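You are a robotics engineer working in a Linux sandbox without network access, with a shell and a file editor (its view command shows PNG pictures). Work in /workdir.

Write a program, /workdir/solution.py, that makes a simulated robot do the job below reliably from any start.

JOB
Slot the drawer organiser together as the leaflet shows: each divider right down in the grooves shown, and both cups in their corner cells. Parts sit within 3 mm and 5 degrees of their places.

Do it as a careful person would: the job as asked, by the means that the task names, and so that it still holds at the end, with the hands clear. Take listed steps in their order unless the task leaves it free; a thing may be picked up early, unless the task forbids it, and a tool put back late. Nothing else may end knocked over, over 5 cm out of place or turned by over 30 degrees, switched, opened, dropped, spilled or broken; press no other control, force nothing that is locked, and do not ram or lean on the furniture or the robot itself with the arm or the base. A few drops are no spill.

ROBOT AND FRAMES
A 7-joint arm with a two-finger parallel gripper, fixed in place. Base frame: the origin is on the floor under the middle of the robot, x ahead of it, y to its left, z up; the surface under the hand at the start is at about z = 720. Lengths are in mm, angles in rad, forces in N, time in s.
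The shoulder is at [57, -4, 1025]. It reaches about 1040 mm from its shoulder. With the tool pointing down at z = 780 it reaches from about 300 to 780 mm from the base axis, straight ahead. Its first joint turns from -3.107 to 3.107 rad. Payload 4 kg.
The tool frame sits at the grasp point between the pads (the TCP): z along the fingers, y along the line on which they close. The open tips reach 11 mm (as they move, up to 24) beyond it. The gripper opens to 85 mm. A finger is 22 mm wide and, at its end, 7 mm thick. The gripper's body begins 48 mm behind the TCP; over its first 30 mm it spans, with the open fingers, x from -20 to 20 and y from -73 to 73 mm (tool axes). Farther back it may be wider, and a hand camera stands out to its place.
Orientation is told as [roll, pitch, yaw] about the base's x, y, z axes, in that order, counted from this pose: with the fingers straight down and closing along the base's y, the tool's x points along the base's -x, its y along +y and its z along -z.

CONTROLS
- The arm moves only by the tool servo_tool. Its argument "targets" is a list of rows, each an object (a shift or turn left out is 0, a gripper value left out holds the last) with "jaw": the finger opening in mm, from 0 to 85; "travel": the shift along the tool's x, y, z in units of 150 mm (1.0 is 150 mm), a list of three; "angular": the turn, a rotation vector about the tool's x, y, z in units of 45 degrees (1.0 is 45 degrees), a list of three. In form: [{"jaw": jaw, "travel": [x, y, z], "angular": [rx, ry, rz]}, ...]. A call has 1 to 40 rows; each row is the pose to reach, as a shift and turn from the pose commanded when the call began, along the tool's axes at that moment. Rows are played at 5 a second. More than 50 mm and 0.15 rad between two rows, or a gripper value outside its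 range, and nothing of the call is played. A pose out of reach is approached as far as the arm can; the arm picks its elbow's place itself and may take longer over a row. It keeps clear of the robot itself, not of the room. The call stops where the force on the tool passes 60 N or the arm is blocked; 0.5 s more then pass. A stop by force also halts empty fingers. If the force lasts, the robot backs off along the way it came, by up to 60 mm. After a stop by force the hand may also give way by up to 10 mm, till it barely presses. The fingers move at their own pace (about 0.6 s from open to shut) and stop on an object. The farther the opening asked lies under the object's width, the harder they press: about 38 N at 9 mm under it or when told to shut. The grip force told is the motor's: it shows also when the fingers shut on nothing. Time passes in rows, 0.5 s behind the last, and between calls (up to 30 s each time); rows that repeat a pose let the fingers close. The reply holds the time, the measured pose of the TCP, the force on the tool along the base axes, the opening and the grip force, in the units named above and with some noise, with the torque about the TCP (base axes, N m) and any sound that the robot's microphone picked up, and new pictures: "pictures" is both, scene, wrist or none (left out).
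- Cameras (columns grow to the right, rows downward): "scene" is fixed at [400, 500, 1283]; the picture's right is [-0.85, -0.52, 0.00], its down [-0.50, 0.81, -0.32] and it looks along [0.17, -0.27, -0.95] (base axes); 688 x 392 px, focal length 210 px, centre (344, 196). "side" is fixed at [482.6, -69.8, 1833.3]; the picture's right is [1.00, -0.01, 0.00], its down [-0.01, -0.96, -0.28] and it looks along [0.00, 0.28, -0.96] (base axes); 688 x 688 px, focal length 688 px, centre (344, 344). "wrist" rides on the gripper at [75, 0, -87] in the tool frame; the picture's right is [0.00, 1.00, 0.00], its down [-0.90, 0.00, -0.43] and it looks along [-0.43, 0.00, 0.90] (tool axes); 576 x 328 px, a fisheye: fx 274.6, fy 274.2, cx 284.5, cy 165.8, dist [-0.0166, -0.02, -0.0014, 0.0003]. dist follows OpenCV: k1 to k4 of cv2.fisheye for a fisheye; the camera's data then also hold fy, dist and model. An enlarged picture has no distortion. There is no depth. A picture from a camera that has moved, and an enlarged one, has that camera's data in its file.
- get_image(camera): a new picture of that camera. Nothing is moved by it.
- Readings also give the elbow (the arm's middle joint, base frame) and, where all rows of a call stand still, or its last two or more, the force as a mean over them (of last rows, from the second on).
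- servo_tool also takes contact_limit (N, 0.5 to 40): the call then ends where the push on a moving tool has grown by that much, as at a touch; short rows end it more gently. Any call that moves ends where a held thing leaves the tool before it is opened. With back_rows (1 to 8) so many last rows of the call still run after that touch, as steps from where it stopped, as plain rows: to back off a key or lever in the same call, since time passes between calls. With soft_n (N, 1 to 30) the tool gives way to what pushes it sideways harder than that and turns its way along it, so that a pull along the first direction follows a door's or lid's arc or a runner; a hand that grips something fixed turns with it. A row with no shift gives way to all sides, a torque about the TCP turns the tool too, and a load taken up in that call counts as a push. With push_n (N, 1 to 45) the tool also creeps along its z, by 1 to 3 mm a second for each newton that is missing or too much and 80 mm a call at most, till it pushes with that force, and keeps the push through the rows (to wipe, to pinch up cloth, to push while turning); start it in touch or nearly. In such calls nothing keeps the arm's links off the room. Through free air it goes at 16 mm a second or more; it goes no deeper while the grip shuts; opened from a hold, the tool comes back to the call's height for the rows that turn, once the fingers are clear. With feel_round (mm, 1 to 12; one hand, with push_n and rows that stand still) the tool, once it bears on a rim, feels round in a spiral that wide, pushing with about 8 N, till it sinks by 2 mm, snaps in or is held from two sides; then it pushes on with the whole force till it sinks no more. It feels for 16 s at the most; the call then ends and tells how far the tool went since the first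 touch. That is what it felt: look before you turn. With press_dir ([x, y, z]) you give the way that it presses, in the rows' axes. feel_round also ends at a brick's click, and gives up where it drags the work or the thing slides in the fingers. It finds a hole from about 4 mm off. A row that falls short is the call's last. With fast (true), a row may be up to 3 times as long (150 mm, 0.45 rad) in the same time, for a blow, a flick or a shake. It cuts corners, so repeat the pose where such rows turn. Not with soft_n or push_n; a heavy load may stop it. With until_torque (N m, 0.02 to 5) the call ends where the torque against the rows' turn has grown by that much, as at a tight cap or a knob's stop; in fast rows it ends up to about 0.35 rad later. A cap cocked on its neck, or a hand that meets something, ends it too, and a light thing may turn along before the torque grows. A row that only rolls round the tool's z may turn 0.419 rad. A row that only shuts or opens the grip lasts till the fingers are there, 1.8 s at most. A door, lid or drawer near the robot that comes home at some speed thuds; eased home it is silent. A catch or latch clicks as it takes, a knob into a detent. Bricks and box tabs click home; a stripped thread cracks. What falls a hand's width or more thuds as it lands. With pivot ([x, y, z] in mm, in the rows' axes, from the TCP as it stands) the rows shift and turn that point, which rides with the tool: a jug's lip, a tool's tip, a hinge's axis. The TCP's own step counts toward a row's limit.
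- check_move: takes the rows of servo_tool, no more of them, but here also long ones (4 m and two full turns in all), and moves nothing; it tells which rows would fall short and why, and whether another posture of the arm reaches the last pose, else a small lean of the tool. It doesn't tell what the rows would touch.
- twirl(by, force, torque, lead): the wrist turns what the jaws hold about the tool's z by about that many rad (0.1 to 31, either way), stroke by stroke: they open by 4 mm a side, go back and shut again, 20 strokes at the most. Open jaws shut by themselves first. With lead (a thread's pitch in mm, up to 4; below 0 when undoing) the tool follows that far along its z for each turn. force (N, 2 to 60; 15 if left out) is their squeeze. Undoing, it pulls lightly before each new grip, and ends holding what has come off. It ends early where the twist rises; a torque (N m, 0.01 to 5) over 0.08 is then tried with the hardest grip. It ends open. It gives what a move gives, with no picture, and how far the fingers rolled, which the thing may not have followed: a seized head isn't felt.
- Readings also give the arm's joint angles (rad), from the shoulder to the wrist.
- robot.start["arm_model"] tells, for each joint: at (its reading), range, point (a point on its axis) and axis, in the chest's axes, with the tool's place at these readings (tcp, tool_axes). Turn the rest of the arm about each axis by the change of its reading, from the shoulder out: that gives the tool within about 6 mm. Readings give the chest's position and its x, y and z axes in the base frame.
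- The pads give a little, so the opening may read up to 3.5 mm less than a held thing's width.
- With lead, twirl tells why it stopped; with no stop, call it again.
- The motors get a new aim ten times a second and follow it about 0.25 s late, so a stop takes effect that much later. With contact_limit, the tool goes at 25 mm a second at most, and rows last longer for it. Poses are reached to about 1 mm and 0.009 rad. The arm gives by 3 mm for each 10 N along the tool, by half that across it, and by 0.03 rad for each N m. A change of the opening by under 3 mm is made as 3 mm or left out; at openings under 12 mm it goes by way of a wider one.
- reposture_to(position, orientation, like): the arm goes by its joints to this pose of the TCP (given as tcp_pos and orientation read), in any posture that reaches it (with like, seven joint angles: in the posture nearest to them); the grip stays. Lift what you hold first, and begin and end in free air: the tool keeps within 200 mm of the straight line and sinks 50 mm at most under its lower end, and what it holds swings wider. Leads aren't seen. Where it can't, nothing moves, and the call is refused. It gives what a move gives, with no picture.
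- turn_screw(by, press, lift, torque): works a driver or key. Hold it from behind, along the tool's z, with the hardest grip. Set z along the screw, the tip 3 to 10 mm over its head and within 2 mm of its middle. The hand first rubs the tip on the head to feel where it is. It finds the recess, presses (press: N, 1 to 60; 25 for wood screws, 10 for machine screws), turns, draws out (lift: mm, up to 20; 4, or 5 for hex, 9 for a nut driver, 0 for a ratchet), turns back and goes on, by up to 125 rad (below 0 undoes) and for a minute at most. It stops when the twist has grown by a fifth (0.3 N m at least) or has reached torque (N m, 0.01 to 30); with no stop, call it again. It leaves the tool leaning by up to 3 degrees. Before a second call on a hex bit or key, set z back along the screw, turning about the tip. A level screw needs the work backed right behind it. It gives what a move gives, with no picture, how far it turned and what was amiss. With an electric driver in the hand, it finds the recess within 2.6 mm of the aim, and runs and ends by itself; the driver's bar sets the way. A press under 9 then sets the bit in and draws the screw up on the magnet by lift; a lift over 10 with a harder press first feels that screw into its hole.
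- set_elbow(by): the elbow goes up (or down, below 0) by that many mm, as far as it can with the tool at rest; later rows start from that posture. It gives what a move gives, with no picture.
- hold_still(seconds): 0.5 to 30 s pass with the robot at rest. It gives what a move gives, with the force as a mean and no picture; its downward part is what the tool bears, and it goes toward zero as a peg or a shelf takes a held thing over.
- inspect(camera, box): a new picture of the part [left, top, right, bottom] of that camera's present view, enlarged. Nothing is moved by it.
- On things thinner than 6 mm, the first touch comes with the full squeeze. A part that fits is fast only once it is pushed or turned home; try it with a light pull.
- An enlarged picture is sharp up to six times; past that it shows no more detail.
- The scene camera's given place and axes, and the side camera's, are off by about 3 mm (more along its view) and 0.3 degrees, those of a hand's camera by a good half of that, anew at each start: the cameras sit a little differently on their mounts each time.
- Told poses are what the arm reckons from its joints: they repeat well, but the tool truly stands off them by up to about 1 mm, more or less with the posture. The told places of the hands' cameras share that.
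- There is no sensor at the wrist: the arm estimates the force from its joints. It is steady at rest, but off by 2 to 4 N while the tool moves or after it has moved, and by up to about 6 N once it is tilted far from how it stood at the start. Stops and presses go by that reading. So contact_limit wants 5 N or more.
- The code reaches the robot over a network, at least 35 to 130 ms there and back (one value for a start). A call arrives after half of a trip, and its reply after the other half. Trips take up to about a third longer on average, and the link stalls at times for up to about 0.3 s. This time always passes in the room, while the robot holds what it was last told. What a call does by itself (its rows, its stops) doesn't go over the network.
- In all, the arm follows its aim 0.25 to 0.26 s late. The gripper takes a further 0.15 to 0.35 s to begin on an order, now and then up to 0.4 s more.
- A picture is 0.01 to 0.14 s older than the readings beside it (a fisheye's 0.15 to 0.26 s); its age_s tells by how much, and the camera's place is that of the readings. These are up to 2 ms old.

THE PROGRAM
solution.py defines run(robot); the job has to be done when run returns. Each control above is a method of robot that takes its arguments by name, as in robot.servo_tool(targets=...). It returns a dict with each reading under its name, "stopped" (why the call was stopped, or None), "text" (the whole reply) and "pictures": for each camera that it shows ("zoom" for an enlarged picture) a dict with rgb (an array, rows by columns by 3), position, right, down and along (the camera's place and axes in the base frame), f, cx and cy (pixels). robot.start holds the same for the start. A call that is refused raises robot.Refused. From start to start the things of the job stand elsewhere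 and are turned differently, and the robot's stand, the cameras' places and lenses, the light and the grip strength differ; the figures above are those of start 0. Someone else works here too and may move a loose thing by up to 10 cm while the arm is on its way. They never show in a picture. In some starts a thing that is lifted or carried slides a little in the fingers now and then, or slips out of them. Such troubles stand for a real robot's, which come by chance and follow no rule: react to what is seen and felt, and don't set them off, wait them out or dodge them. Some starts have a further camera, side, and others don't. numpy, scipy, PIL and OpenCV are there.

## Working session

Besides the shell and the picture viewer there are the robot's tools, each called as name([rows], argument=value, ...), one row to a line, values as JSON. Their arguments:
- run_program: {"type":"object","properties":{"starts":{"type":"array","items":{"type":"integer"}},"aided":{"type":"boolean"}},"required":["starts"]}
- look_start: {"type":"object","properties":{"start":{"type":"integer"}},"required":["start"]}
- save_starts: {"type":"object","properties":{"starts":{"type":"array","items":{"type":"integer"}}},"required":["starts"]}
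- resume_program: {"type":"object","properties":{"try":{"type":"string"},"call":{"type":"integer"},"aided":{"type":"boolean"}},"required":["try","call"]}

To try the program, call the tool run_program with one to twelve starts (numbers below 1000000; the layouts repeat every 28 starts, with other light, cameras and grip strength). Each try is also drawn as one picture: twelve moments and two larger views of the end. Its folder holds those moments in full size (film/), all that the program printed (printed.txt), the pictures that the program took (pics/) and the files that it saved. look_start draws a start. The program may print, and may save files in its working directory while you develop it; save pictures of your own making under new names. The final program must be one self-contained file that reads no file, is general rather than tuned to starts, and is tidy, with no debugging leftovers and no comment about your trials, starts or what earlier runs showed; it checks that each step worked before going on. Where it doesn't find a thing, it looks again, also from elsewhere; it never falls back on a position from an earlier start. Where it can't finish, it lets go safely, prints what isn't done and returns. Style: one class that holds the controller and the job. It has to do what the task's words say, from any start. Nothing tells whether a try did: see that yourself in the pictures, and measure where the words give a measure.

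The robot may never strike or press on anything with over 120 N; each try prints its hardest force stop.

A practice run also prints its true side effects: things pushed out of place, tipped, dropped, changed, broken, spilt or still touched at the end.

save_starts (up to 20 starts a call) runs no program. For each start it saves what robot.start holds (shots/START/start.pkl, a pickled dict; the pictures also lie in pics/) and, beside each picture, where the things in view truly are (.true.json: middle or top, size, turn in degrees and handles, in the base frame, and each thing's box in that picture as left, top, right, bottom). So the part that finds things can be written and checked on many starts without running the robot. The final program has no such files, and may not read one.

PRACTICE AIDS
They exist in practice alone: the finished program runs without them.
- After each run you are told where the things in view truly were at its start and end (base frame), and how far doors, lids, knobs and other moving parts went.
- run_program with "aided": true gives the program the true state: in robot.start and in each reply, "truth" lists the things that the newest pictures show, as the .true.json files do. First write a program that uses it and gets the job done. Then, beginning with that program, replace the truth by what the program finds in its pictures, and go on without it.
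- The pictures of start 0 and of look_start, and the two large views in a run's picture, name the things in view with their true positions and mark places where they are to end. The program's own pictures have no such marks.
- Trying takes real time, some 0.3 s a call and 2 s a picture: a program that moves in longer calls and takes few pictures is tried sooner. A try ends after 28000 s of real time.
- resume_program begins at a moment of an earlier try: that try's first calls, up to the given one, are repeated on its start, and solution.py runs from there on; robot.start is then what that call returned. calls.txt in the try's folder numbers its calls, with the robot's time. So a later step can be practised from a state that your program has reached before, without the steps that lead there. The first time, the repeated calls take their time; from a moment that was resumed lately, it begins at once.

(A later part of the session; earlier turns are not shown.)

```bash
cd /workdir; grep -n -B14 -A22 NOINSERT runs/015_start141/log.txt | cut -c1-210; grep -h "at_home False" runs/015_*/log.txt; grep -h "at_home True" runs/015_*/log.txt | awk '{print $4}' | sort | head -12 | tr '\n' ' '
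```

```text
84-    play 100 14 {} stop: None F [2.1, 0.8, 0.7] gap 18.8 err [-1.5 -0.3 1.1 | -0.3 -0.3 -0.14] q [ 1.1  1.  -0.1  1.1  0.1  1.1 -0.4]
85-  view 32 call 101 tool [-279.2 58.4 37.0 | -0.3 -0.1 -89.78] trayq 0.62/644 drift [-0.0 -0.5 -1.1 | -0.0 -0.0 0.06]
86-    refine short True q 0.89/97 col 0.96 [-280.1 59.5 -5.6 | 0.3 0.2 89.61] 
87-    play 103 11 {'contact_limit': 10} stop: None F [-0.5, 0.1, 1.0] gap 18.8 err [-0.2 0.5 -0.6 | -0.1 0.3 -0.04] q 
88-  picked True 5.9 [0.2 0.0 3.7 | -0.0 -0.3 -0.00]
89-insert ('short', -115, 66.2, 1.5707963267948966) call 105
90-  view 33 call 108 tool [-113.9 71.9 74.3 | -6.7 -6.5 -90.04] trayq 0.82/1065 drift [0.0 -0.9 0.0 | 0.0 -0.0 0.08]
91-    fit_held 34 q 1.00 shift -1.0
92-    hold True change [-1.0 -0.1 -0.0 | 0.0 0.0 -0.00] now [-0.8 0.1 3.7 | -0.0 -0.3 0.00]
93-  view 35 call 111 tool [-114.0 72.8 52.7 | -6.6 -6.6 -89.54] trayq 0.81/967 drift [0.1 -0.9 0.0 | 0.0 0.0 0.07]
94-    fit_held 36 q 1.00 shift -0.0
95-    hold True change [-0.0 0.0 -0.0 | 0.0 0.0 0.00] now [-0.8 0.1 3.7 | 0.0 -0.3 -0.00]
96-    play 114 45 {'contact_limit': 25} stop: None F [-1.9, -3.2, 10.1] gap 5.9 err [0.7 -0.0 -5.3 | 0.1 0.6 0.13] q 
97-    play 115 5 {} stop: None F [2.3, 0.0, -0.4] gap 5.9 err [-0.4 -0.2 5.6 | 0.0 -0.5 -0.11] q [ 0.8  0.9 -0.1  1.2  0.1  1.  -0.2]
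98:NOINSERT ('short', -115, 66.2) view 36 call 115
99-REGRIP ('short', -115, 66.2) call 115 [-0.8 0.1 3.7 | 0.0 -0.3 -0.00]
100-  view 37 call 118 tool [-174.6 -0.3 89.1 | 0.2 0.5 -89.99] trayq 0.79/791 drift [-0.2 -1.1 -0.3 | 0.0 -0.0 0.07]
101-    play 120 13 {'contact_limit': 8} stop: stopped in row 11: the force on the tool F [-0.6, -0.4, 0.1] gap 5.9 err [0.4 0.3 -11.0 | -0.3 -0.1 0.02] q 
102-  view 38 call 124 tool [-175.3 0.5 43.6 | 0.7 0.6 -89.99] trayq 0.75/547 drift [-0.1 -1.1 -0.5 | -0.0 -0.0 0.08]
103-    fit_held 39 q 0.90 shift 0.2
104-  regripped [-0.1 0.1 3.8 | -0.0 -0.8 0.01]
105-insert ('short', -115, 66.2, 1.5707963267948966) call 126
106-  view 40 call 129 tool [-114.1 72.3 75.0 | -6.3 -5.9 -89.70] trayq 0.85/1067 drift [-0.0 -1.0 -0.2 | 0.0 -0.0 0.05]
107-    fit_held 41 q 1.00 shift -0.6
108-    hold True change [-0.6 -0.0 -0.0 | 0.0 -0.0 0.00] now [-0.7 0.1 3.8 | -0.0 -0.8 0.01]
109-  view 42 call 132 tool [-113.8 72.6 52.5 | -6.0 -6.4 -89.72] trayq 0.83/972 drift [0.0 -0.9 -0.4 | 0.0 0.0 0.06]
110-    fit_held 43 q 1.00 shift 0.5
111-    hold True change [0.5 0.0 -0.0 | -0.0 0.0 0.00] now [-0.2 0.1 3.8 | -0.0 -0.8 0.01]
112-    play 135 45 {'contact_limit': 25} stop: None F [-0.6, -1.1, 1.4] gap 5.9 err [-0.2 -0.1 -0.9 | 0.2 -0.1 -0.04] q 
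113-    play 136 9 {'contact_limit': 12} stop: None F [-0.3, -0.4, 8.9] gap 5.9 err [0.1 -0.2 -3.9 | 0.2 -0.1 -0.04] q 
114-    home True [-0.1  -0.17 -0.07 -0.15] seat [-114.7 66.2 0.0 | -0.0 -0.0 90.00]
115-    play 137 3 {} stop: None F [1.1, 2.1, 1.5] gap 16.8 err [-0.1 -0.2 -4.0 | 0.2 -0.1 -0.04] q [ 0.8  0.9 -0.1  1.3  0.1  0.9 -0.2]
116-    play 138 7 {} stop: None F [0.4, 1.0, -2.1] gap 16.8 err [0.2 0.0 4.0 | -0.0 -0.0 -0.00] q [ 0.8  0.9 -0.1  1.2  0.1  1.  -0.2]
117-  view 44 call 141 tool [-160.0 33.3 100.2 | 0.1 -0.3 -89.89] trayq 0.80/1242 drift [-0.4 -0.6 -0.6 | 0.0 -0.0 0.03]
118-    at_home True q 0.92 col 0.96 [-0.73 -1.16 -0.73 -1.16]
119-  seated True [-0.73 -1.16 -0.73 -1.16]
120-pick ('short', -60, 66.2, 1.5707963267948966) call 141
    at_home False q 0.51 col 0.96 [-1.16 -1.06 -1.16 -1.06]
    at_home False q 0.51 col 0.96 [-1.16 -1.06 -1.16 -1.06]
    at_home False q 0.42 col 0.96 [-0.91 -0.98 -0.89 -0.97]
    at_home False q 0.42 col 0.96 [-0.91 -0.98 -0.89 -0.97]
0.59 0.63 0.64 0.65 0.66 0.67 0.69 0.69 0.70 0.70 0.70 0.70 
```

run_program(starts=[143,144,145,146,147,148,149,150,151,152,153,154], aided=true)

```text
start 143: the program ran to its end; ended at 491 s after 321 calls; force stops 0; side effects: organiser cup1 is still touched; picture: runs/016_start143/film.png
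truly, at the start (base frame, mm): long divider middle [439.0, 241.0, 752.0], turned -45.0 degrees; cross divider middle [373.0, 497.0, 752.0], turned -45.0 degrees; square cup middle [333.0, 637.0, 759.0], turned -79.0 degrees; long divider middle [629.0, 430.0, 752.0], turned -45.0 degrees; cross divider middle [695.0, 175.0, 752.0], turned -45.0 degrees; square cup middle [830.0, 126.0, 759.0], turned -68.0 degrees; short divider middle [378.0, 576.0, 752.0], turned -45.0 degrees; short divider middle [297.0, 495.0, 752.0], turned -45.0 degrees; short divider middle [774.0, 180.0, 752.0], turned -45.0 degrees; short divider middle [693.0, 99.0, 752.0], turned -45.0 degrees; short divider middle [732.0, 60.0, 752.0], turned -45.0 degrees; bamboo drawer tray middle [534.0, 336.0, 754.0], turned -45.0 degrees; organiser kit board middle [534.0, 336.0, 732.0], turned -45.0 degrees
truly, at the end (base frame, mm): long divider middle [512.0, 313.0, 757.0], turned -45.0 degrees; cross divider middle [615.0, 257.0, 757.0], turned -45.0 degrees; square cup middle [682.0, 283.0, 812.0], turned -135.0 degrees; long divider middle [558.0, 360.0, 757.0], turned -45.0 degrees; cross divider middle [571.0, 301.0, 757.0], turned -45.0 degrees; square cup middle [219.0, 509.0, 759.0], turned -15.0 degrees; short divider middle [500.0, 465.0, 757.0], turned -45.0 degrees; short divider middle [539.0, 426.0, 757.0], turned -45.0 degrees; short divider middle [578.0, 387.0, 757.0], turned -45.0 degrees; short divider middle [493.0, 380.0, 757.0], turned -45.0 degrees; short divider middle [407.0, 371.0, 757.0], turned -45.0 degrees; bamboo drawer tray middle [535.0, 336.0, 754.0], turned -45.0 degrees; organiser kit board middle [534.0, 336.0, 732.0], turned -45.0 degrees; organiser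 leaflet middle [807.0, 488.0, 853.0], turned -42.0 degrees; orange t-shirt middle [901.0, -86.0, 764.0], its own corners (two of the hem, then the upper outer ends) [[840.0, -157.0, 723.0], [895.0, -65.0, 722.0], [935.0, -234.0, 732.0], [810.0, -92.0, 721.0]], the middle of its top edge [1001.0, -30.0, 725.0], 12% lying open
truly, parts that move: vice handle turns from 0 (shut) to 4900 (open) degrees: 0 at the start, 0 to 0 on the way, 0 at the end; vice jaw slides from -2 (shut) to 55 (open) mm: -2 at the start, -2 to -2 on the way, -2 at the end
SLID 30 cross (np.float64(0.88), np.float64(-1.7))
NOINSERT ('cross', 112.1, 0) view 30 call 95
REGRIP ('cross', 112.1, 0) call 95 [-10.7 1.4 2.4 | -0.0 -0.1 0.06]
setdown 233
NOINSERT ('cup', 143.1, 66) view 76 call 261
NOINSERT ('cup', 143.1, 66) view 81 call 271
NOINSERT ('cup', 143.1, 66) view 86 call 281
NOINSERT ('cup', 143.1, 66) view 91 call 291
NOINSERT ('cup', 143.1, 66) view 96 call 301
NOINSERT ('cup', 143.1, 66) view 101 call 311
NOINSERT ('cup', 143.1, 66) view 106 call 321
Traceback (most recent call last):
  File "solution.py", line 1112, in run
    try: o.work()
         ~~~~~~^^
  File "solution.py", line 1027, in work
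    self.carry_out(step)
    ~~~~~~~~~~~~~~^^^^^^
  File "solution.py", line 1016, in carry_out
    elif self.insert(step):
         ~~~~~~~~~~~^^^^^^
  File "solution.py", line 1098, in insert
    if self.fails > 7: raise RuntimeError('dev: too many')
                       ^^^^^^^^^^^^^^^^^^^^^^^^^^^^^^^^^^^
RuntimeError: dev: too many

placed 9 views 106 real 392

start 144: the program ran to its end; ended at 514 s after 321 calls; force stops 0; side effects: organiser cup1 is still touched; picture: runs/016_start144/film.png
truly, at the start (base frame, mm): long divider middle [439.0, 241.0, 752.0], turned -45.0 degrees; cross divider middle [373.0, 497.0, 752.0], turned -45.0 degrees; square cup middle [349.0, 632.0, 759.0], turned 180.0 degrees; long divider middle [629.0, 431.0, 752.0], turned -45.0 degrees; cross divider middle [695.0, 175.0, 752.0], turned -45.0 degrees; square cup middle [860.0, 126.0, 759.0], turned -123.0 degrees; short divider middle [378.0, 576.0, 752.0], turned -45.0 degrees; short divider middle [297.0, 495.0, 752.0], turned -45.0 degrees; short divider middle [774.0, 180.0, 752.0], turned -45.0 degrees; short divider middle [693.0, 99.0, 752.0], turned -45.0 degrees; short divider middle [732.0, 60.0, 752.0], turned -45.0 degrees; bamboo drawer tray middle [534.0, 336.0, 754.0], turned -45.0 degrees; organiser kit board middle [534.0, 336.0, 732.0], turned -45.0 degrees
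truly, at the end (base frame, mm): long divider middle [512.0, 313.0, 757.0], turned -45.0 degrees; cross divider middle [614.0, 257.0, 757.0], turned -45.0 degrees; square cup middle [683.0, 283.0, 812.0], turned 135.0 degrees; long divider middle [558.0, 360.0, 757.0], turned -45.0 degrees; cross divider middle [570.0, 301.0, 757.0], turned -45.0 degrees; square cup middle [220.0, 510.0, 759.0], turned 0.0 degrees; short divider middle [500.0, 465.0, 757.0], turned -45.0 degrees; short divider middle [539.0, 426.0, 757.0], turned -45.0 degrees; short divider middle [578.0, 387.0, 757.0], turned -45.0 degrees; short divider middle [493.0, 380.0, 757.0], turned -44.0 degrees; short divider middle [407.0, 372.0, 757.0], turned -45.0 degrees; bamboo drawer tray middle [535.0, 336.0, 754.0], turned -45.0 degrees; organiser kit board middle [534.0, 336.0, 732.0], turned -45.0 degrees; organiser leaflet middle [719.0, 594.0, 853.0], turned -58.0 degrees; orange t-shirt middle [901.0, -85.0, 764.0], its own corners (two of the hem, then the upper outer ends) [[840.0, -157.0, 723.0], [895.0, -65.0, 722.0], [935.0, -233.0, 732.0], [810.0, -92.0, 721.0]], the middle of its top edge [1001.0, -30.0, 725.0], 12% lying open
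truly, parts that move: vice handle turns from 0 (shut) to 4900 (open) degrees: 0 at the start, 0 to 0 on the way, 0 at the end; vice jaw slides from -2 (shut) to 55 (open) mm: -2 at the start, -2 to -2 on the way, -2 at the end
NOINSERT ('short', -115, 66.2) view 36 call 115
REGRIP ('short', -115, 66.2) call 115 [9.6 0.3 2.8 | 0.0 -0.1 -0.00]
setdown 232
NOINSERT ('cup', 143.1, 66) view 76 call 261
NOINSERT ('cup', 143.1, 66) view 81 call 271
NOINSERT ('cup', 143.1, 66) view 86 call 281
NOINSERT ('cup', 143.1, 66) view 91 call 291
NOINSERT ('cup', 143.1, 66) view 96 call 301
NOINSERT ('cup', 143.1, 66) view 101 call 311
NOINSERT ('cup', 143.1, 66) view 106 call 321
Traceback (most recent call last):
  File "solution.py", line 1112, in run
    try: o.work()
         ~~~~~~^^
  File "solution.py", line 1027, in work
    self.carry_out(step)
    ~~~~~~~~~~~~~~^^^^^^
  File "solution.py", line 1016, in carry_out
    elif self.insert(step):
         ~~~~~~~~~~~^^^^^^
  File "solution.py", line 1098, in insert
    if self.fails > 7: raise RuntimeError('dev: too many')
                       ^^^^^^^^^^^^^^^^^^^^^^^^^^^^^^^^^^^
RuntimeError: dev: too many

placed 9 views 106 real 395

start 145: the program ran to its end; ended at 509 s after 272 calls; force stops 0; side effects: none; picture: runs/016_start145/film.png
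truly, at the start (base frame, mm): long divider middle [404.0, 276.0, 752.0], turned -45.0 degrees; cross divider middle [337.0, 532.0, 752.0], turned -45.0 degrees; square cup middle [313.0, 672.0, 759.0], turned -51.0 degrees; long divider middle [593.0, 466.0, 752.0], turned -45.0 degrees; cross divider middle [660.0, 210.0, 752.0], turned -45.0 degrees; square cup middle [818.0, 152.0, 759.0], turned -72.0 degrees; short divider middle [343.0, 612.0, 752.0], turned -45.0 degrees; short divider middle [262.0, 530.0, 752.0], turned -45.0 degrees; short divider middle [739.0, 216.0, 752.0], turned -45.0 degrees; short divider middle [658.0, 134.0, 752.0], turned -45.0 degrees; short divider middle [697.0, 95.0, 752.0], turned -45.0 degrees; bamboo drawer tray middle [499.0, 371.0, 754.0], turned -45.0 degrees; organiser kit board middle [499.0, 371.0, 732.0], turned -45.0 degrees
truly, at the end (base frame, mm): long divider middle [477.0, 348.0, 757.0], turned -45.0 degrees; cross divider middle [579.0, 293.0, 757.0], turned -45.0 degrees; square cup middle [556.0, 225.0, 764.0], turned -45.0 degrees; long divider middle [523.0, 395.0, 757.0], turned -45.0 degrees; cross divider middle [535.0, 337.0, 757.0], turned -45.0 degrees; square cup middle [649.0, 317.0, 764.0], turned -45.0 degrees; short divider middle [465.0, 500.0, 757.0], turned -45.0 degrees; short divider middle [504.0, 461.0, 757.0], turned -45.0 degrees; short divider middle [543.0, 422.0, 757.0], turned -45.0 degrees; short divider middle [457.0, 414.0, 757.0], turned -45.0 degrees; short divider middle [372.0, 406.0, 757.0], turned -45.0 degrees; bamboo drawer tray middle [500.0, 371.0, 754.0], turned -45.0 degrees; organiser kit board middle [499.0, 371.0, 732.0], turned -45.0 degrees; organiser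 leaflet middle [657.0, 596.0, 853.0], turned -43.0 degrees
truly, parts that move: vice handle turns from 0 (shut) to 4900 (open) degrees: 0 at the start, 0 to 0 on the way, 0 at the end; vice jaw slides from -2 (shut) to 55 (open) mm: -2 at the start, -2 to -2 on the way, -2 at the end
NOINSERT ('cross', 50.2, 0) view 24 call 79
REGRIP ('cross', 50.2, 0) call 79 [-12.5 0.8 2.5 | 0.0 -0.3 -0.03]
placed 11 views 76 real 371

start 146: the program ran to its end; ended at 493 s after 315 calls; force stops 0; side effects: organiser cup2 is still touched; picture: runs/016_start146/film.png
truly, at the start (base frame, mm): long divider middle [474.0, 135.0, 752.0], turned -45.0 degrees; cross divider middle [408.0, 391.0, 752.0], turned -45.0 degrees; square cup middle [355.0, 554.0, 759.0], turned 26.0 degrees; long divider middle [664.0, 325.0, 752.0], turned -45.0 degrees; cross divider middle [730.0, 69.0, 752.0], turned -45.0 degrees; square cup middle [933.0, -4.0, 752.0], turned 126.0 degrees; short divider middle [414.0, 470.0, 752.0], turned -45.0 degrees; short divider middle [332.0, 389.0, 752.0], turned -45.0 degrees; short divider middle [810.0, 74.0, 752.0], turned -45.0 degrees; short divider middle [728.0, -7.0, 752.0], turned -45.0 degrees; short divider middle [767.0, -46.0, 752.0], turned -45.0 degrees; bamboo drawer tray middle [569.0, 230.0, 754.0], turned -45.0 degrees; organiser kit board middle [569.0, 230.0, 732.0], turned -45.0 degrees
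truly, at the end (base frame, mm): long divider middle [547.0, 207.0, 757.0], turned -45.0 degrees; cross divider middle [650.0, 151.0, 757.0], turned -45.0 degrees; square cup middle [403.0, 411.0, 758.0], turned -151.0 degrees; long divider middle [594.0, 254.0, 757.0], turned -45.0 degrees; cross divider middle [606.0, 195.0, 757.0], turned -45.0 degrees; square cup middle [643.0, 195.0, 843.0], turned 46.0 degrees; short divider middle [535.0, 359.0, 757.0], turned -45.0 degrees; short divider middle [574.0, 320.0, 757.0], turned -45.0 degrees; short divider middle [613.0, 281.0, 757.0], turned -45.0 degrees; short divider middle [528.0, 273.0, 757.0], turned -45.0 degrees; short divider middle [442.0, 266.0, 757.0], turned -45.0 degrees; bamboo drawer tray middle [570.0, 230.0, 754.0], turned -45.0 degrees; organiser kit board middle [569.0, 230.0, 732.0], turned -45.0 degrees; organiser leaflet middle [764.0, 475.0, 853.0], turned -36.0 degrees
truly, parts that move: vice handle turns from 0 (shut) to 4900 (open) degrees: 0 at the start, 0 to 0 on the way, 0 at the end; vice jaw slides from -2 (shut) to 55 (open) mm: -2 at the start, -2 to -2 on the way, -2 at the end
STOP 213 stopped in row 12: the held thing left the tool; the commanded pose is now the measured one
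NOINSERT ('cup', 143.1, 66) view 62 call 213
FORGET cup [-183.7 75.8 91.6 | -2.9 -1.6 -101.37] view 62 call 213
setdown 219
NOINSERT ('cup', 143.1, 66) view 70 call 248
NOINSERT ('cup', 143.1, 66) view 75 call 260
NOINSERT ('cup', 143.1, 66) view 80 call 272
NOINSERT ('cup', 143.1, 66) view 85 call 283
NOINSERT ('cup', 143.1, 66) view 90 call 294
NOINSERT ('cup', 143.1, 66) view 95 call 304
NOINSERT ('cup', 143.1, 66) view 100 call 315
Traceback (most recent call last):
  File "solution.py", line 1112, in run
    try: o.work()
         ~~~~~~^^
  File "solution.py", line 1027, in work
    self.carry_out(step)
    ~~~~~~~~~~~~~~^^^^^^
  File "solution.py", line 1016, in carry_out
    elif self.insert(step):
         ~~~~~~~~~~~^^^^^^
  File "solution.py", line 1098, in insert
    if self.fails > 7: raise RuntimeError('dev: too many')
                       ^^^^^^^^^^^^^^^^^^^^^^^^^^^^^^^^^^^
RuntimeError: dev: too many

placed 9 views 100 real 443

start 147: the program ran to its end; ended at 654 s after 390 calls; force stops 0; side effects: none; picture: runs/016_start147/film.png
truly, at the start (base frame, mm): long divider middle [404.0, 276.0, 752.0], turned -45.0 degrees; cross divider middle [337.0, 532.0, 752.0], turned -45.0 degrees; square cup middle [265.0, 683.0, 759.0], turned 98.0 degrees; long divider middle [593.0, 466.0, 752.0], turned -45.0 degrees; cross divider middle [660.0, 210.0, 752.0], turned -45.0 degrees; square cup middle [879.0, 161.0, 753.0], turned 151.0 degrees; short divider middle [343.0, 612.0, 752.0], turned -45.0 degrees; short divider middle [262.0, 530.0, 752.0], turned -45.0 degrees; short divider middle [739.0, 216.0, 752.0], turned -45.0 degrees; short divider middle [658.0, 134.0, 752.0], turned -45.0 degrees; short divider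 middle [697.0, 95.0, 752.0], turned -45.0 degrees
truly, at the end (base frame, mm): long divider middle [476.0, 349.0, 757.0], turned -45.0 degrees; cross divider middle [579.0, 293.0, 757.0], turned -45.0 degrees; square cup middle [648.0, 318.0, 764.0], turned 45.0 degrees; long divider middle [522.0, 395.0, 757.0], turned -45.0 degrees; cross divider middle [535.0, 337.0, 757.0], turned -45.0 degrees; square cup middle [554.0, 225.0, 764.0], turned 135.0 degrees; short divider middle [464.0, 500.0, 757.0], turned -45.0 degrees; short divider middle [503.0, 461.0, 757.0], turned -45.0 degrees; short divider middle [542.0, 422.0, 757.0], turned -45.0 degrees; short divider middle [457.0, 415.0, 757.0], turned -45.0 degrees; short divider middle [371.0, 407.0, 757.0], turned -45.0 degrees; bamboo drawer tray middle [499.0, 372.0, 754.0], turned -45.0 degrees; organiser kit board middle [499.0, 371.0, 732.0], turned -45.0 degrees; organiser leaflet middle [705.0, 574.0, 853.0], turned -36.0 degrees
truly, parts that move: vice handle turns from 0 (shut) to 4900 (open) degrees: 0 at the start, 0 to 0 on the way, 0 at the end; vice jaw slides from -2 (shut) to 55 (open) mm: -2 at the start, -2 to -2 on the way, -2 at the end
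NOINSERT ('short', -5, 66.2) view 48 call 157
REGRIP ('short', -5, 66.2) call 157 [1.4 0.7 3.6 | -0.0 -4.3 0.02]
SLID 65 short (np.float64(1.0), np.float64(1.7))
NOINSERT ('short', -115, -66.2) view 65 call 215
REGRIP ('short', -115, -66.2) call 215 [0.2 0.0 3.3 | -0.0 -0.3 -0.00]
SLID 74 short (np.float64(0.87), np.float64(-7.3))
NOINSERT ('short', -115, -66.2) view 74 call 240
REGRIP ('short', -115, -66.2) call 240 [8.4 -0.1 3.5 | 0.0 -0.2 -0.02]
SLID 83 short (np.float64(1.0), np.float64(-7.4))
NOINSERT ('short', -115, -66.2) view 83 call 265
REGRIP ('short', -115, -66.2) call 265 [7.7 -0.2 3.0 | 0.0 -0.3 -0.02]
SLID 90 short (np.float64(1.0), np.float64(-10.7))
NOINSERT ('short', -115, -66.2) view 90 call 285
REGRIP ('short', -115, -66.2) call 285 [-1.6 -0.3 3.3 | 0.0 -0.3 -0.01]
setdown 349
STOP 350 stopped in row 5: the held thing left the tool; the commanded pose is now the measured one
FORGET cup [425.4 121.8 91.0 | -25.7 -3.8 -163.35] view 107 call 350
NOPICK ('cup', 143.1, -66) 109
setdown 360
placed 11 views 115 real 464

start 148: the program ran to its end; ended at 497 s after 261 calls; force stops 0; side effects: none; picture: runs/016_start148/film.png
truly, at the start (base frame, mm): long divider middle [404.0, 206.0, 752.0], turned -45.0 degrees; cross divider middle [337.0, 462.0, 752.0], turned -45.0 degrees; square cup middle [327.0, 626.0, 759.0], turned -36.0 degrees; long divider middle [593.0, 395.0, 752.0], turned -45.0 degrees; cross divider middle [660.0, 139.0, 752.0], turned -45.0 degrees; square cup middle [840.0, 92.0, 759.0], turned -141.0 degrees; short divider middle [343.0, 541.0, 752.0], turned -45.0 degrees; short divider middle [262.0, 460.0, 752.0], turned -45.0 degrees; short divider middle [739.0, 145.0, 752.0], turned -45.0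 degrees; short divider middle [658.0, 63.0, 752.0], turned -45.0 degrees; short divider middle [697.0, 25.0, 752.0], turned -45.0 degrees; bamboo drawer tray middle [499.0, 300.0, 754.0], turned -45.0 degrees; organiser kit board middle [499.0, 300.0, 732.0], turned -45.0 degrees; orange t-shirt middle [866.0, -121.0, 764.0], its own corners (two of the hem, then the upper outer ends) [[805.0, -193.0, 723.0], [860.0, -101.0, 722.0], [900.0, -269.0, 732.0], [775.0, -127.0, 721.0]], the middle of its top edge [966.0, -66.0, 725.0], 12% lying open
truly, at the end (base frame, mm): long divider middle [477.0, 277.0, 757.0], turned -45.0 degrees; cross divider middle [579.0, 221.0, 757.0], turned -45.0 degrees; square cup middle [649.0, 246.0, 764.0], turned -45.0 degrees; long divider middle [523.0, 324.0, 757.0], turned -45.0 degrees; cross divider middle [535.0, 265.0, 757.0], turned -45.0 degrees; square cup middle [555.0, 154.0, 764.0], turned -135.0 degrees; short divider middle [465.0, 429.0, 757.0], turned -45.0 degrees; short divider middle [504.0, 390.0, 757.0], turned -45.0 degrees; short divider middle [543.0, 351.0, 757.0], turned -45.0 degrees; short divider middle [458.0, 343.0, 757.0], turned -45.0 degrees; short divider middle [372.0, 336.0, 757.0], turned -45.0 degrees; bamboo drawer tray middle [500.0, 300.0, 754.0], turned -45.0 degrees; organiser kit board middle [499.0, 301.0, 732.0], turned -45.0 degrees; organiser leaflet middle [773.0, 508.0, 853.0], turned -41.0 degrees
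truly, parts that move: vice handle turns from 0 (shut) to 4900 (open) degrees: 0 at the start, 0 to 0 on the way, 0 at the end
setdown 211
placed 11 views 71 real 362

start 149: the program ran to its end; ended at 500 s after 259 calls; force stops 0; side effects: none; picture: runs/016_start149/film.png
truly, at the start (base frame, mm): long divider middle [368.0, 170.0, 752.0], turned -45.0 degrees; cross divider middle [302.0, 426.0, 752.0], turned -45.0 degrees; square cup middle [224.0, 608.0, 754.0], turned -6.0 degrees; long divider middle [587.0, 379.0, 740.0], turned 138.0 degrees; cross divider middle [624.0, 104.0, 752.0], turned -45.0 degrees; square cup middle [779.0, 66.0, 759.0], turned 168.0 degrees; short divider middle [308.0, 506.0, 752.0], turned -45.0 degrees; short divider middle [226.0, 424.0, 752.0], turned -45.0 degrees; short divider middle [704.0, 110.0, 752.0], turned -45.0 degrees; short divider middle [622.0, 28.0, 752.0], turned -45.0 degrees; short divider middle [661.0, -11.0, 752.0], turned -45.0 degrees; bamboo drawer tray middle [463.0, 265.0, 754.0], turned -45.0 degrees; organiser kit board middle [463.0, 265.0, 732.0], turned -45.0 degrees
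truly, at the end (base frame, mm): long divider middle [440.0, 243.0, 757.0], turned -45.0 degrees; cross divider middle [543.0, 187.0, 757.0], turned -45.0 degrees; square cup middle [519.0, 119.0, 764.0], turned -45.0 degrees; long divider middle [487.0, 289.0, 757.0], turned -45.0 degrees; cross divider middle [499.0, 231.0, 757.0], turned -45.0 degrees; square cup middle [613.0, 212.0, 764.0], turned -135.0 degrees; short divider middle [429.0, 394.0, 757.0], turned -45.0 degrees; short divider middle [468.0, 355.0, 757.0], turned -45.0 degrees; short divider middle [507.0, 316.0, 757.0], turned -45.0 degrees; short divider middle [422.0, 309.0, 757.0], turned -45.0 degrees; short divider middle [335.0, 301.0, 757.0], turned -45.0 degrees; bamboo drawer tray middle [464.0, 266.0, 754.0], turned -45.0 degrees; organiser kit board middle [463.0, 265.0, 732.0], turned -45.0 degrees; organiser leaflet middle [755.0, 460.0, 853.0], turned -49.0 degrees
truly, parts that move: vice handle turns from 0 (shut) to 4900 (open) degrees: 0 at the start, 0 to 0 on the way, 0 at the end
NOINSERT ('cup', 143.1, 66) view 64 call 226
placed 11 views 71 real 363

start 150: the program ran to its end; ended at 471 s after 246 calls; force stops 0; side effects: none; picture: runs/016_start150/film.png
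truly, at the start (base frame, mm): long divider middle [368.0, 241.0, 752.0], turned -45.0 degrees; cross divider middle [302.0, 497.0, 752.0], turned -45.0 degrees; square cup middle [245.0, 711.0, 747.0], turned -131.0 degrees; long divider middle [558.0, 431.0, 752.0], turned -45.0 degrees; cross divider middle [624.0, 175.0, 752.0], turned -45.0 degrees; square cup middle [750.0, 134.0, 759.0], turned -45.0 degrees; short divider middle [308.0, 576.0, 752.0], turned -45.0 degrees; short divider middle [226.0, 495.0, 752.0], turned -45.0 degrees; short divider middle [704.0, 180.0, 752.0], turned -45.0 degrees; short divider middle [622.0, 99.0, 752.0], turned -45.0 degrees; short divider middle [661.0, 60.0, 752.0], turned -45.0 degrees; orange t-shirt middle [830.0, -86.0, 764.0], its own corners (two of the hem, then the upper outer ends) [[770.0, -157.0, 723.0], [825.0, -65.0, 722.0], [864.0, -234.0, 732.0], [740.0, -92.0, 721.0]], the middle of its top edge [931.0, -30.0, 725.0], 12% lying open
truly, at the end (base frame, mm): long divider middle [441.0, 313.0, 757.0], turned -45.0 degrees; cross divider middle [544.0, 257.0, 757.0], turned -45.0 degrees; square cup middle [519.0, 190.0, 764.0], turned -135.0 degrees; long divider middle [487.0, 360.0, 757.0], turned -45.0 degrees; cross divider middle [500.0, 301.0, 757.0], turned -45.0 degrees; square cup middle [613.0, 283.0, 764.0], turned -45.0 degrees; short divider middle [430.0, 465.0, 757.0], turned -45.0 degrees; short divider middle [468.0, 426.0, 757.0], turned -45.0 degrees; short divider middle [507.0, 387.0, 757.0], turned -45.0 degrees; short divider middle [422.0, 379.0, 757.0], turned -45.0 degrees; short divider middle [336.0, 371.0, 757.0], turned -45.0 degrees; bamboo drawer tray middle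 [464.0, 336.0, 754.0], turned -45.0 degrees; organiser kit board middle [463.0, 336.0, 732.0], turned -45.0 degrees; organiser leaflet middle [690.0, 567.0, 853.0], turned -38.0 degrees
truly, parts that move: vice handle turns from 0 (shut) to 4900 (open) degrees: 0 at the start, 0 to 0 on the way, 0 at the end; vice jaw slides from -2 (shut) to 55 (open) mm: -2 at the start, -2 to -2 on the way, -2 at the end
placed 11 views 69 real 346

start 151: the program ran to its end; ended at 531 s after 280 calls; force stops 0; side effects: none; picture: runs/016_start151/film.png
truly, at the start (base frame, mm): long divider middle [474.0, 206.0, 752.0], turned -45.0 degrees; cross divider middle [408.0, 462.0, 752.0], turned -45.0 degrees; square cup middle [399.0, 639.0, 759.0], turned -40.0 degrees; long divider middle [664.0, 395.0, 752.0], turned -45.0 degrees; cross divider middle [730.0, 139.0, 752.0], turned -45.0 degrees; square cup middle [940.0, 80.0, 753.0], turned 141.0 degrees; short divider middle [414.0, 541.0, 752.0], turned -45.0 degrees; short divider middle [332.0, 460.0, 752.0], turned -45.0 degrees; short divider middle [810.0, 145.0, 752.0], turned -45.0 degrees; short divider middle [728.0, 64.0, 752.0], turned -45.0 degrees; short divider middle [767.0, 25.0, 752.0], turned -45.0 degrees
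truly, at the end (base frame, mm): long divider middle [547.0, 278.0, 757.0], turned -45.0 degrees; cross divider middle [650.0, 222.0, 757.0], turned -45.0 degrees; square cup middle [719.0, 247.0, 764.0], turned -45.0 degrees; long divider middle [594.0, 325.0, 757.0], turned -45.0 degrees; cross divider middle [606.0, 266.0, 757.0], turned -45.0 degrees; square cup middle [625.0, 154.0, 764.0], turned 135.0 degrees; short divider middle [536.0, 429.0, 757.0], turned -45.0 degrees; short divider middle [575.0, 390.0, 757.0], turned -45.0 degrees; short divider middle [528.0, 344.0, 757.0], turned -45.0 degrees; short divider middle [614.0, 351.0, 757.0], turned -45.0 degrees; short divider middle [442.0, 335.0, 757.0], turned -45.0 degrees; bamboo drawer tray middle [570.0, 301.0, 754.0], turned -45.0 degrees; organiser kit board middle [570.0, 301.0, 732.0], turned -45.0 degrees; organiser leaflet middle [740.0, 559.0, 853.0], turned -42.0 degrees
truly, parts that move: vice handle turns from 0 (shut) to 4900 (open) degrees: 0 at the start, 0 to 0 on the way, 0 at the end; vice jaw slides from -2 (shut) to 55 (open) mm: -2 at the start, -2 to -2 on the way, -2 at the end
SLID 28 cross (np.float64(0.66), np.float64(-0.2))
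NOINSERT ('cross', 112.1, 0) view 28 call 90
REGRIP ('cross', 112.1, 0) call 90 [-12.4 0.0 3.9 | -0.0 0.1 0.00]
setdown 249
placed 11 views 76 real 384

start 152: the program ran to its end; ended at 359 s after 256 calls; force stops 0; side effects: organiser cross1 is still touched; picture: runs/016_start152/film.png
truly, at the start (base frame, mm): long divider middle [439.0, 100.0, 752.0], turned -45.0 degrees; cross divider middle [373.0, 356.0, 752.0], turned -45.0 degrees; square cup middle [300.0, 543.0, 754.0], turned 128.0 degrees; long divider middle [629.0, 289.0, 752.0], turned -45.0 degrees; cross divider middle [695.0, 33.0, 752.0], turned -45.0 degrees; square cup middle [872.0, 23.0, 759.0], turned 20.0 degrees; short divider middle [378.0, 435.0, 752.0], turned -45.0 degrees; short divider middle [297.0, 353.0, 752.0], turned -45.0 degrees; short divider middle [774.0, 39.0, 752.0], turned -45.0 degrees; short divider middle [693.0, -43.0, 752.0], turned -45.0 degrees; short divider middle [732.0, -81.0, 752.0], turned -45.0 degrees; bamboo drawer tray middle [534.0, 194.0, 754.0], turned -45.0 degrees; organiser kit board middle [534.0, 194.0, 732.0], turned -45.0 degrees
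truly, at the end (base frame, mm): long divider middle [512.0, 171.0, 757.0], turned -45.0 degrees; cross divider middle [630.0, 131.0, 830.0], turned -45.0 degrees; square cup middle [300.0, 543.0, 754.0], turned 128.0 degrees; long divider middle [558.0, 218.0, 757.0], turned -45.0 degrees; cross divider middle [571.0, 159.0, 757.0], turned -45.0 degrees; square cup middle [872.0, 23.0, 759.0], turned 20.0 degrees; short divider middle [379.0, 435.0, 752.0], turned -45.0 degrees; short divider middle [297.0, 353.0, 752.0], turned -45.0 degrees; short divider middle [774.0, 39.0, 752.0], turned -45.0 degrees; short divider middle [693.0, -43.0, 752.0], turned -45.0 degrees; short divider middle [732.0, -81.0, 752.0], turned -45.0 degrees; bamboo drawer tray middle [535.0, 194.0, 754.0], turned -45.0 degrees; organiser kit board middle [534.0, 194.0, 732.0], turned -45.0 degrees; organiser leaflet middle [778.0, 384.0, 853.0], turned -44.0 degrees
SLID 30 cross (np.float64(0.97), np.float64(2.5))
NOINSERT ('cross', 112.1, 0) view 30 call 91
REGRIP ('cross', 112.1, 0) call 91 [-12.7 1.0 3.1 | -0.0 0.1 -0.03]
SLID 35 cross (np.float64(0.85), np.float64(-2.2))
NOINSERT ('cross', 112.1, 0) view 35 call 106
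REGRIP ('cross', 112.1, 0) call 106 [-15.3 0.9 2.9 | -0.0 0.4 -0.01]
SLID 40 cross (np.float64(0.74), np.float64(-3.2))
NOINSERT ('cross', 112.1, 0) view 40 call 121
REGRIP ('cross', 112.1, 0) call 121 [-13.0 1.1 3.2 | -0.0 -0.4 0.04]
SLID 49 cross (np.float64(0.95), np.float64(6.6))
NOINSERT ('cross', 112.1, 0) view 49 call 146
REGRIP ('cross', 112.1, 0) call 146 [-13.7 0.9 3.7 | 0.0 0.2 0.08]
SLID 58 cross (np.float64(0.44), np.float64(-9.6))
NOINSERT ('cross', 112.1, 0) view 58 call 171
REGRIP ('cross', 112.1, 0) call 171 [-16.4 1.1 3.5 | 0.0 0.3 0.13]
NOINSERT ('cross', 112.1, 0) view 69 call 208
REGRIP ('cross', 112.1, 0) call 208 [-20.0 1.1 2.9 | -0.0 0.1 -0.12]
SLID 78 cross (np.float64(0.72), np.float64(-3.2))
NOINSERT ('cross', 112.1, 0) view 78 call 231
REGRIP ('cross', 112.1, 0) call 231 [-12.7 1.0 3.4 | -0.0 0.1 -0.03]
SLID 87 cross (np.float64(0.55), np.float64(-10.5))
NOINSERT ('cross', 112.1, 0) view 87 call 256
Traceback (most recent call last):
  File "solution.py", line 1112, in run
    try: o.work()
         ~~~~~~^^
  File "solution.py", line 1027, in work
    self.carry_out(step)
    ~~~~~~~~~~~~~~^^^^^^
  File "solution.py", line 1016, in carry_out
    elif self.insert(step):
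         ~~~~~~~~~~~^^^^^^
  File "solution.py", line 1098, in insert
    if self.fails > 7: raise RuntimeError('dev: too many')
                       ^^^^^^^^^^^^^^^^^^^^^^^^^^^^^^^^^^^
RuntimeError: dev: too many

placed 3 views 87 real 318

start 153: the program ran to its end; ended at 470 s after 246 calls; force stops 0; side effects: none; picture: runs/016_start153/film.png
truly, at the start (base frame, mm): long divider middle [333.0, 206.0, 752.0], turned -45.0 degrees; cross divider middle [267.0, 462.0, 752.0], turned -45.0 degrees; square cup middle [259.0, 638.0, 759.0], turned 92.0 degrees; long divider middle [523.0, 395.0, 752.0], turned -45.0 degrees; cross divider middle [589.0, 139.0, 752.0], turned -45.0 degrees; square cup middle [734.0, 83.0, 759.0], turned -131.0 degrees; short divider middle [272.0, 541.0, 752.0], turned -45.0 degrees; short divider middle [191.0, 460.0, 752.0], turned -45.0 degrees; short divider middle [668.0, 145.0, 752.0], turned -45.0 degrees; short divider middle [587.0, 64.0, 752.0], turned -45.0 degrees; short divider middle [626.0, 25.0, 752.0], turned -45.0 degrees; bamboo drawer tray middle [428.0, 300.0, 754.0], turned -45.0 degrees; organiser kit board middle [428.0, 300.0, 732.0], turned -45.0 degrees
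truly, at the end (base frame, mm): long divider middle [405.0, 278.0, 757.0], turned -45.0 degrees; cross divider middle [508.0, 222.0, 757.0], turned -45.0 degrees; square cup middle [484.0, 154.0, 764.0], turned 45.0 degrees; long divider middle [452.0, 324.0, 757.0], turned -45.0 degrees; cross divider middle [464.0, 266.0, 757.0], turned -45.0 degrees; square cup middle [578.0, 247.0, 764.0], turned -135.0 degrees; short divider middle [394.0, 429.0, 757.0], turned -45.0 degrees; short divider middle [433.0, 390.0, 757.0], turned -45.0 degrees; short divider middle [472.0, 351.0, 757.0], turned -45.0 degrees; short divider middle [387.0, 344.0, 757.0], turned -45.0 degrees; short divider middle [301.0, 336.0, 757.0], turned -45.0 degrees; bamboo drawer tray middle [429.0, 301.0, 754.0], turned -45.0 degrees; organiser kit board middle [428.0, 301.0, 732.0], turned -45.0 degrees; organiser leaflet middle [674.0, 540.0, 853.0], turned -52.0 degrees
truly, parts that move: vice handle turns from 0 (shut) to 4900 (open) degrees: 0 at the start, 0 to 0 on the way, 0 at the end; vice jaw slides from -2 (shut) to 55 (open) mm: -2 at the start, -2 to -2 on the way, -2 at the end
placed 11 views 69 real 357

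start 154: the program ran to its end; ended at 525 s after 319 calls; force stops 0; side effects: organiser cup2 is still touched; picture: runs/016_start154/film.png
truly, at the start (base frame, mm): long divider middle [439.0, 241.0, 752.0], turned -45.0 degrees; cross divider middle [373.0, 497.0, 752.0], turned -45.0 degrees; square cup middle [289.0, 683.0, 753.0], turned -62.0 degrees; long divider middle [629.0, 431.0, 752.0], turned -45.0 degrees; cross divider middle [695.0, 175.0, 752.0], turned -45.0 degrees; square cup middle [890.0, 146.0, 759.0], turned 25.0 degrees; short divider middle [378.0, 576.0, 752.0], turned -45.0 degrees; short divider middle [297.0, 495.0, 752.0], turned -45.0 degrees; short divider middle [774.0, 180.0, 752.0], turned -45.0 degrees; short divider middle [693.0, 99.0, 752.0], turned -45.0 degrees; short divider middle [732.0, 60.0, 752.0], turned -45.0 degrees; bamboo drawer tray middle [534.0, 336.0, 754.0], turned -45.0 degrees; organiser kit board middle [534.0, 336.0, 732.0], turned -45.0 degrees
truly, at the end (base frame, mm): long divider middle [512.0, 313.0, 757.0], turned -45.0 degrees; cross divider middle [614.0, 258.0, 757.0], turned -45.0 degrees; square cup middle [289.0, 684.0, 753.0], turned -61.0 degrees; long divider middle [558.0, 360.0, 757.0], turned -45.0 degrees; cross divider middle [571.0, 301.0, 757.0], turned -45.0 degrees; square cup middle [682.0, 283.0, 813.0], turned 45.0 degrees; short divider middle [501.0, 464.0, 757.0], turned -45.0 degrees; short divider middle [539.0, 426.0, 757.0], turned -45.0 degrees; short divider middle [578.0, 387.0, 757.0], turned -45.0 degrees; short divider middle [493.0, 380.0, 757.0], turned -45.0 degrees; short divider middle [407.0, 372.0, 757.0], turned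 -45.0 degrees; bamboo drawer tray middle [535.0, 336.0, 754.0], turned -45.0 degrees; organiser kit board middle [534.0, 336.0, 732.0], turned -45.0 degrees; organiser leaflet middle [773.0, 520.0, 853.0], turned -49.0 degrees; orange t-shirt middle [901.0, -85.0, 764.0], its own corners (two of the hem, then the upper outer ends) [[840.0, -157.0, 723.0], [895.0, -65.0, 722.0], [935.0, -233.0, 732.0], [810.0, -92.0, 721.0]], the middle of its top edge [1001.0, -30.0, 725.0], 12% lying open
truly, parts that move: vice handle turns from 0 (shut) to 4900 (open) degrees: 0 at the start, 0 to 0 on the way, 0 at the end
NOINSERT ('short', -5, 66.2) view 48 call 157
REGRIP ('short', -5, 66.2) call 157 [2.1 0.7 5.2 | -0.0 -8.3 0.01]
setdown 232
NOINSERT ('cup', 143.1, 66) view 76 call 259
NOINSERT ('cup', 143.1, 66) view 81 call 269
NOINSERT ('cup', 143.1, 66) view 86 call 279
NOINSERT ('cup', 143.1, 66) view 91 call 289
NOINSERT ('cup', 143.1, 66) view 96 call 299
NOINSERT ('cup', 143.1, 66) view 101 call 309
NOINSERT ('cup', 143.1, 66) view 106 call 319
Traceback (most recent call last):
  File "solution.py", line 1112, in run
    try: o.work()
         ~~~~~~^^
  File "solution.py", line 1027, in work
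    self.carry_out(step)
    ~~~~~~~~~~~~~~^^^^^^
  File "solution.py", line 1016, in carry_out
    elif self.insert(step):
         ~~~~~~~~~~~^^^^^^
  File "solution.py", line 1098, in insert
    if self.fails > 7: raise RuntimeError('dev: too many')
                       ^^^^^^^^^^^^^^^^^^^^^^^^^^^^^^^^^^^
RuntimeError: dev: too many

placed 9 views 106 real 413
```

```bash
cd /workdir; grep -n -A45 "^pick ('cup'" runs/016_start143/log.txt | head -75 | cut -c1-200
```

```text
208:pick ('cup', 143.1, 66, 0) call 227
209-  view 69 call 229 tool [357.4 56.8 50.4 | 16.2 10.5 -111.88] trayq 0.95/173 drift [-0.3 -0.4 -0.6 | 0.0 -0.0 0.02]
210-    refine cup True q 0.95/314 col 0.95 [357.8 59.9 8.0 | 0.1 -0.6 157.11] 
211-    play 231 13 {'contact_limit': 10} stop: None F [0.0, 0.1, -0.3] gap 82.3 err [-0.3 0.2 0.7 | 0.2 0.1 -0.04] q 
212-  picked True 51.6 [7.7 0.0 -6.5 | -12.6 -12.6 89.36]
213-setdown 233
214-    play 236 40 {} stop: None F [0.1, -0.5, -0.2] gap 51.6 err [0.0 1.0 2.3 | -0.3 -0.1 0.17] q [ 1.3  0.7  0.   1.9 -0.1  0.3  0.1]
215-  view 70 call 237 tool [-341.6 -103.5 22.7 | 8.6 14.3 -59.83] trayq 0.60/269 drift [-0.2 -0.1 0.0 | 0.0 -0.0 0.00]
216-    refine cup True q 0.91/246 col 0.93 [-343.9 -98.4 31.7 | 0.6 -0.4 -150.67] [8.0 0.7 -7.2 | 12.6 -13.0 -88.95]
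217-    hold True change [-0.7 -0.1 0.8 | 0.2 0.2 -0.41] now [8.0 0.7 -7.2 | 12.6 -13.0 -88.95]
218-    play 239 4 {'contact_limit': 8} stop: None F [0.2, -0.8, 2.4] gap 51.6 err [-0.2 0.3 -1.4 | -0.2 0.2 -0.27] q 
219:pick ('cup', 143.1, 66, 0) call 241
220-  view 71 call 244 tool [-354.6 71.3 67.9 | -0.2 0.3 -34.66] trayq 0.83/82 drift [0.0 -0.0 0.0 | 0.0 -0.0 -0.00]
221-    refine cup True q 0.96/314 col 0.95 [-354.7 71.5 8.2 | 0.1 0.1 145.54] 
222-    play 246 13 {'contact_limit': 10} stop: None F [2.0, 0.8, -0.3] gap 82.8 err [-0.3 0.1 0.3 | 0.1 0.1 0.20] q 
223-  picked True 51.6 [0.3 0.0 8.9 | -0.0 -0.1 -0.00]
224-insert ('cup', 143.1, 66, 0) call 248
225-    play 251 27 {} stop: None F [0.7, -1.2, 1.0] gap 51.6 err [0.4 -25.8 1.8 | -0.5 0.6 -3.29] q [ 0.5  1.3  0.1  0.1 -0.   1.8  0.4]
226-  view 72 call 252 tool [117.4 74.0 92.1 | -5.3 -5.7 -86.55] trayq 0.88/1043 drift [-0.0 -0.4 -1.6 | 0.1 0.0 -0.01]
227-    refine cup True q 0.86/263 col 0.93 [117.9 72.4 85.1 | -5.4 5.5 93.03] [-0.7 0.8 8.7 | 0.3 0.2 0.17]
228-    hold True change [-1.0 -0.8 0.2 | 0.3 -0.2 -0.17] now [-0.7 0.8 8.7 | 0.3 0.2 0.17]
229-    play 254 5 {} stop: None F [0.4, -0.7, -0.6] gap 51.6 err [-5.9 -22.3 -32.4 | -0.2 0.9 -2.67] q [ 0.5  1.3  0.1  0.  -0.1  1.9  0.4]
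230-  view 73 call 255 tool [120.0 72.8 101.6 | -5.3 -5.7 -87.07] trayq 0.84/1044 drift [-0.2 -0.3 -0.6 | 0.0 0.0 -0.01]
231-    refine cup True q 0.87/262 col 0.94 [120.5 71.0 93.6 | -5.4 5.4 92.56] [-0.7 0.8 8.8 | 0.2 0.2 0.12]
232-    hold True change [-0.0 0.0 -0.1 | -0.1 0.0 0.05] now [-0.7 0.8 8.8 | 0.2 0.2 0.12]
233-    play 256 5 {} stop: None F [0.7, 0.1, 0.5] gap 51.6 err [-7.2 -18.3 -31.1 | -0.2 0.9 -2.16] q [ 0.5  1.3  0.1  0.  -0.1  1.9  0.4]
234-  view 74 call 257 tool [124.2 71.7 101.4 | -5.3 -5.6 -87.54] trayq 0.82/1041 drift [-0.1 -0.7 -0.6 | 0.1 0.0 0.05]
235-    refine cup True q 0.87/262 col 0.93 [124.3 69.8 93.3 | -5.4 5.4 92.03] [-0.8 0.8 8.9 | 0.2 0.2 0.12]
236-    hold True change [-0.0 0.0 -0.1 | -0.0 -0.0 0.00] now [-0.8 0.8 8.9 | 0.2 0.2 0.12]
237-    play 258 4 {} stop: None F [0.5, -0.4, 0.6] gap 51.6 err [-7.6 -15.4 -30.1 | -0.2 1.0 -1.64] q [ 0.5  1.3  0.1  0.  -0.1  1.9  0.4]
238-  view 75 call 259 tool [127.2 71.4 100.9 | -5.2 -5.6 -88.06] trayq 0.83/1030 drift [-0.3 -0.5 -0.6 | 0.0 0.0 0.01]
239-    refine cup True q 0.86/262 col 0.93 [127.5 69.4 92.9 | -5.3 5.4 91.48] [-0.7 0.8 8.8 | 0.3 0.2 0.20]
240-    hold True change [0.0 -0.0 0.1 | 0.1 0.0 -0.09] now [-0.7 0.8 8.8 | 0.3 0.2 0.20]
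241-    play 260 4 {} stop: None F [0.2, 0.3, 0.6] gap 51.6 err [-8.2 -12.4 -30.5 | -0.1 1.1 -1.08] q [ 0.5  1.3  0.1  0.  -0.1  1.9  0.4]
242-  view 76 call 261 tool [130.0 70.8 101.0 | -5.1 -5.6 -88.53] trayq 0.84/1021 drift [-0.1 -0.4 -0.6 | 0.0 0.0 0.01]
243-    refine cup True q 0.87/262 col 0.93 [130.4 68.9 92.9 | -5.3 5.2 91.12] [-0.8 0.7 8.9 | 0.3 0.2 0.10]
244-    hold True change [-0.0 0.0 -0.1 | -0.0 -0.0 0.10] now [-0.8 0.7 8.9 | 0.3 0.2 0.10]
245-NOINSERT ('cup', 143.1, 66) view 76 call 261
246-insert ('cup', 143.1, 66, 0) call 261
247-    play 262 3 {} stop: None F [0.8, 0.8, -0.1] gap 51.6 err [-5.6 -9.7 -7.7 | -0.2 1.1 -1.18] q [ 0.5  1.3  0.1  0.  -0.1  1.9  0.4]
248-  view 77 call 263 tool [132.3 70.1 101.3 | -5.0 -5.6 -88.55] trayq 0.86/1014 drift [0.0 -1.0 -0.4 | 0.0 0.0 -0.00]
249-    refine cup True q 0.87/262 col 0.94 [132.2 68.3 93.0 | -5.2 5.2 91.07] [-0.8 0.8 8.9 | 0.3 0.1 0.14]
250-    hold True change [-0.0 -0.0 -0.0 | 0.1 0.0 -0.03] now [-0.8 0.8 8.9 | 0.3 0.1 0.14]
251-    play 264 4 {} stop: None F [2.2, 1.1, -0.8] gap 51.6 err [-5.6 -6.5 -14.4 | -0.4 0.7 -0.70] q [ 0.5  1.4  0.2  0.  -0.1  1.9  0.4]
252-  view 78 call 265 tool [136.5 71.1 85.4 | -5.0 -6.2 -89.01] trayq 0.86/967 drift [-0.3 -0.3 -0.6 | 0.0 0.0 0.03]
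253-    refine cup True q 0.86/262 col 0.93 [137.1 69.1 77.4 | -5.9 5.2 90.53] [-0.7 0.8 8.7 | 0.3 0.1 0.15]
254-    hold True change [0.1 -0.0 0.1 | -0.0 0.0 -0.01] now [-0.7 0.8 8.7 | 0.3 0.1 0.15]
255-    play 266 3 {} stop: None F [2.2, 1.4, -1.0] gap 51.6 err [-4.0 -3.4 -6.8 | -0.4 0.6 -0.15] q [ 0.5  1.4  0.2  0.  -0.1  1.8  0.4]
256-  view 79 call 267 tool [139.0 71.5 77.0 | -5.1 -6.2 -89.53] trayq 0.80/947 drift [-0.2 -0.2 -0.5 | 0.1 0.0 -0.01]
257-    refine cup True q 0.86/262 col 0.93 [139.6 69.6 68.9 | -5.8 5.3 90.01] [-0.7 0.8 8.7 | 0.4 0.1 0.18]
258-    hold True change [0.0 0.0 0.0 | 0.0 0.0 -0.03] now [-0.7 0.8 8.7 | 0.4 0.1 0.18]
259-    play 268 2 {} stop: None F [2.2, 0.6, -0.4] gap 51.6 err [-3.7 -1.9 -4.4 | -0.3 0.7 -0.15] q [ 0.5  1.4  0.2  0.1 -0.1  1.8  0.4]
260-  view 80 call 269 tool [140.4 71.4 74.7 | -5.1 -6.2 -89.52] trayq 0.77/938 drift [-0.2 -0.3 -0.7 | 0.0 0.0 0.04]
261-    refine cup True q 0.87/262 col 0.93 [140.9 69.4 66.8 | -5.8 5.3 89.97] [-0.7 0.8 8.7 | 0.4 0.1 0.19]
262-    hold True change [-0.0 -0.0 -0.0 | 0.0 0.0 -0.01] now [-0.7 0.8 8.7 | 0.4 0.1 0.19]
263-    play 270 2 {} stop: None F [2.3, 1.0, -0.1] gap 51.6 err [-3.8 -1.2 -1.9 | -0.3 0.5 -0.10] q [ 0.5  1.4  0.2  0.1 -0.1  1.8  0.4]
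264-  view 81 call 271 tool [141.1 71.2 72.4 | -5.2 -6.2 -89.52] trayq 0.79/929 drift [-0.4 -0.4 -0.3 | 0.0 0.0 0.04]
```

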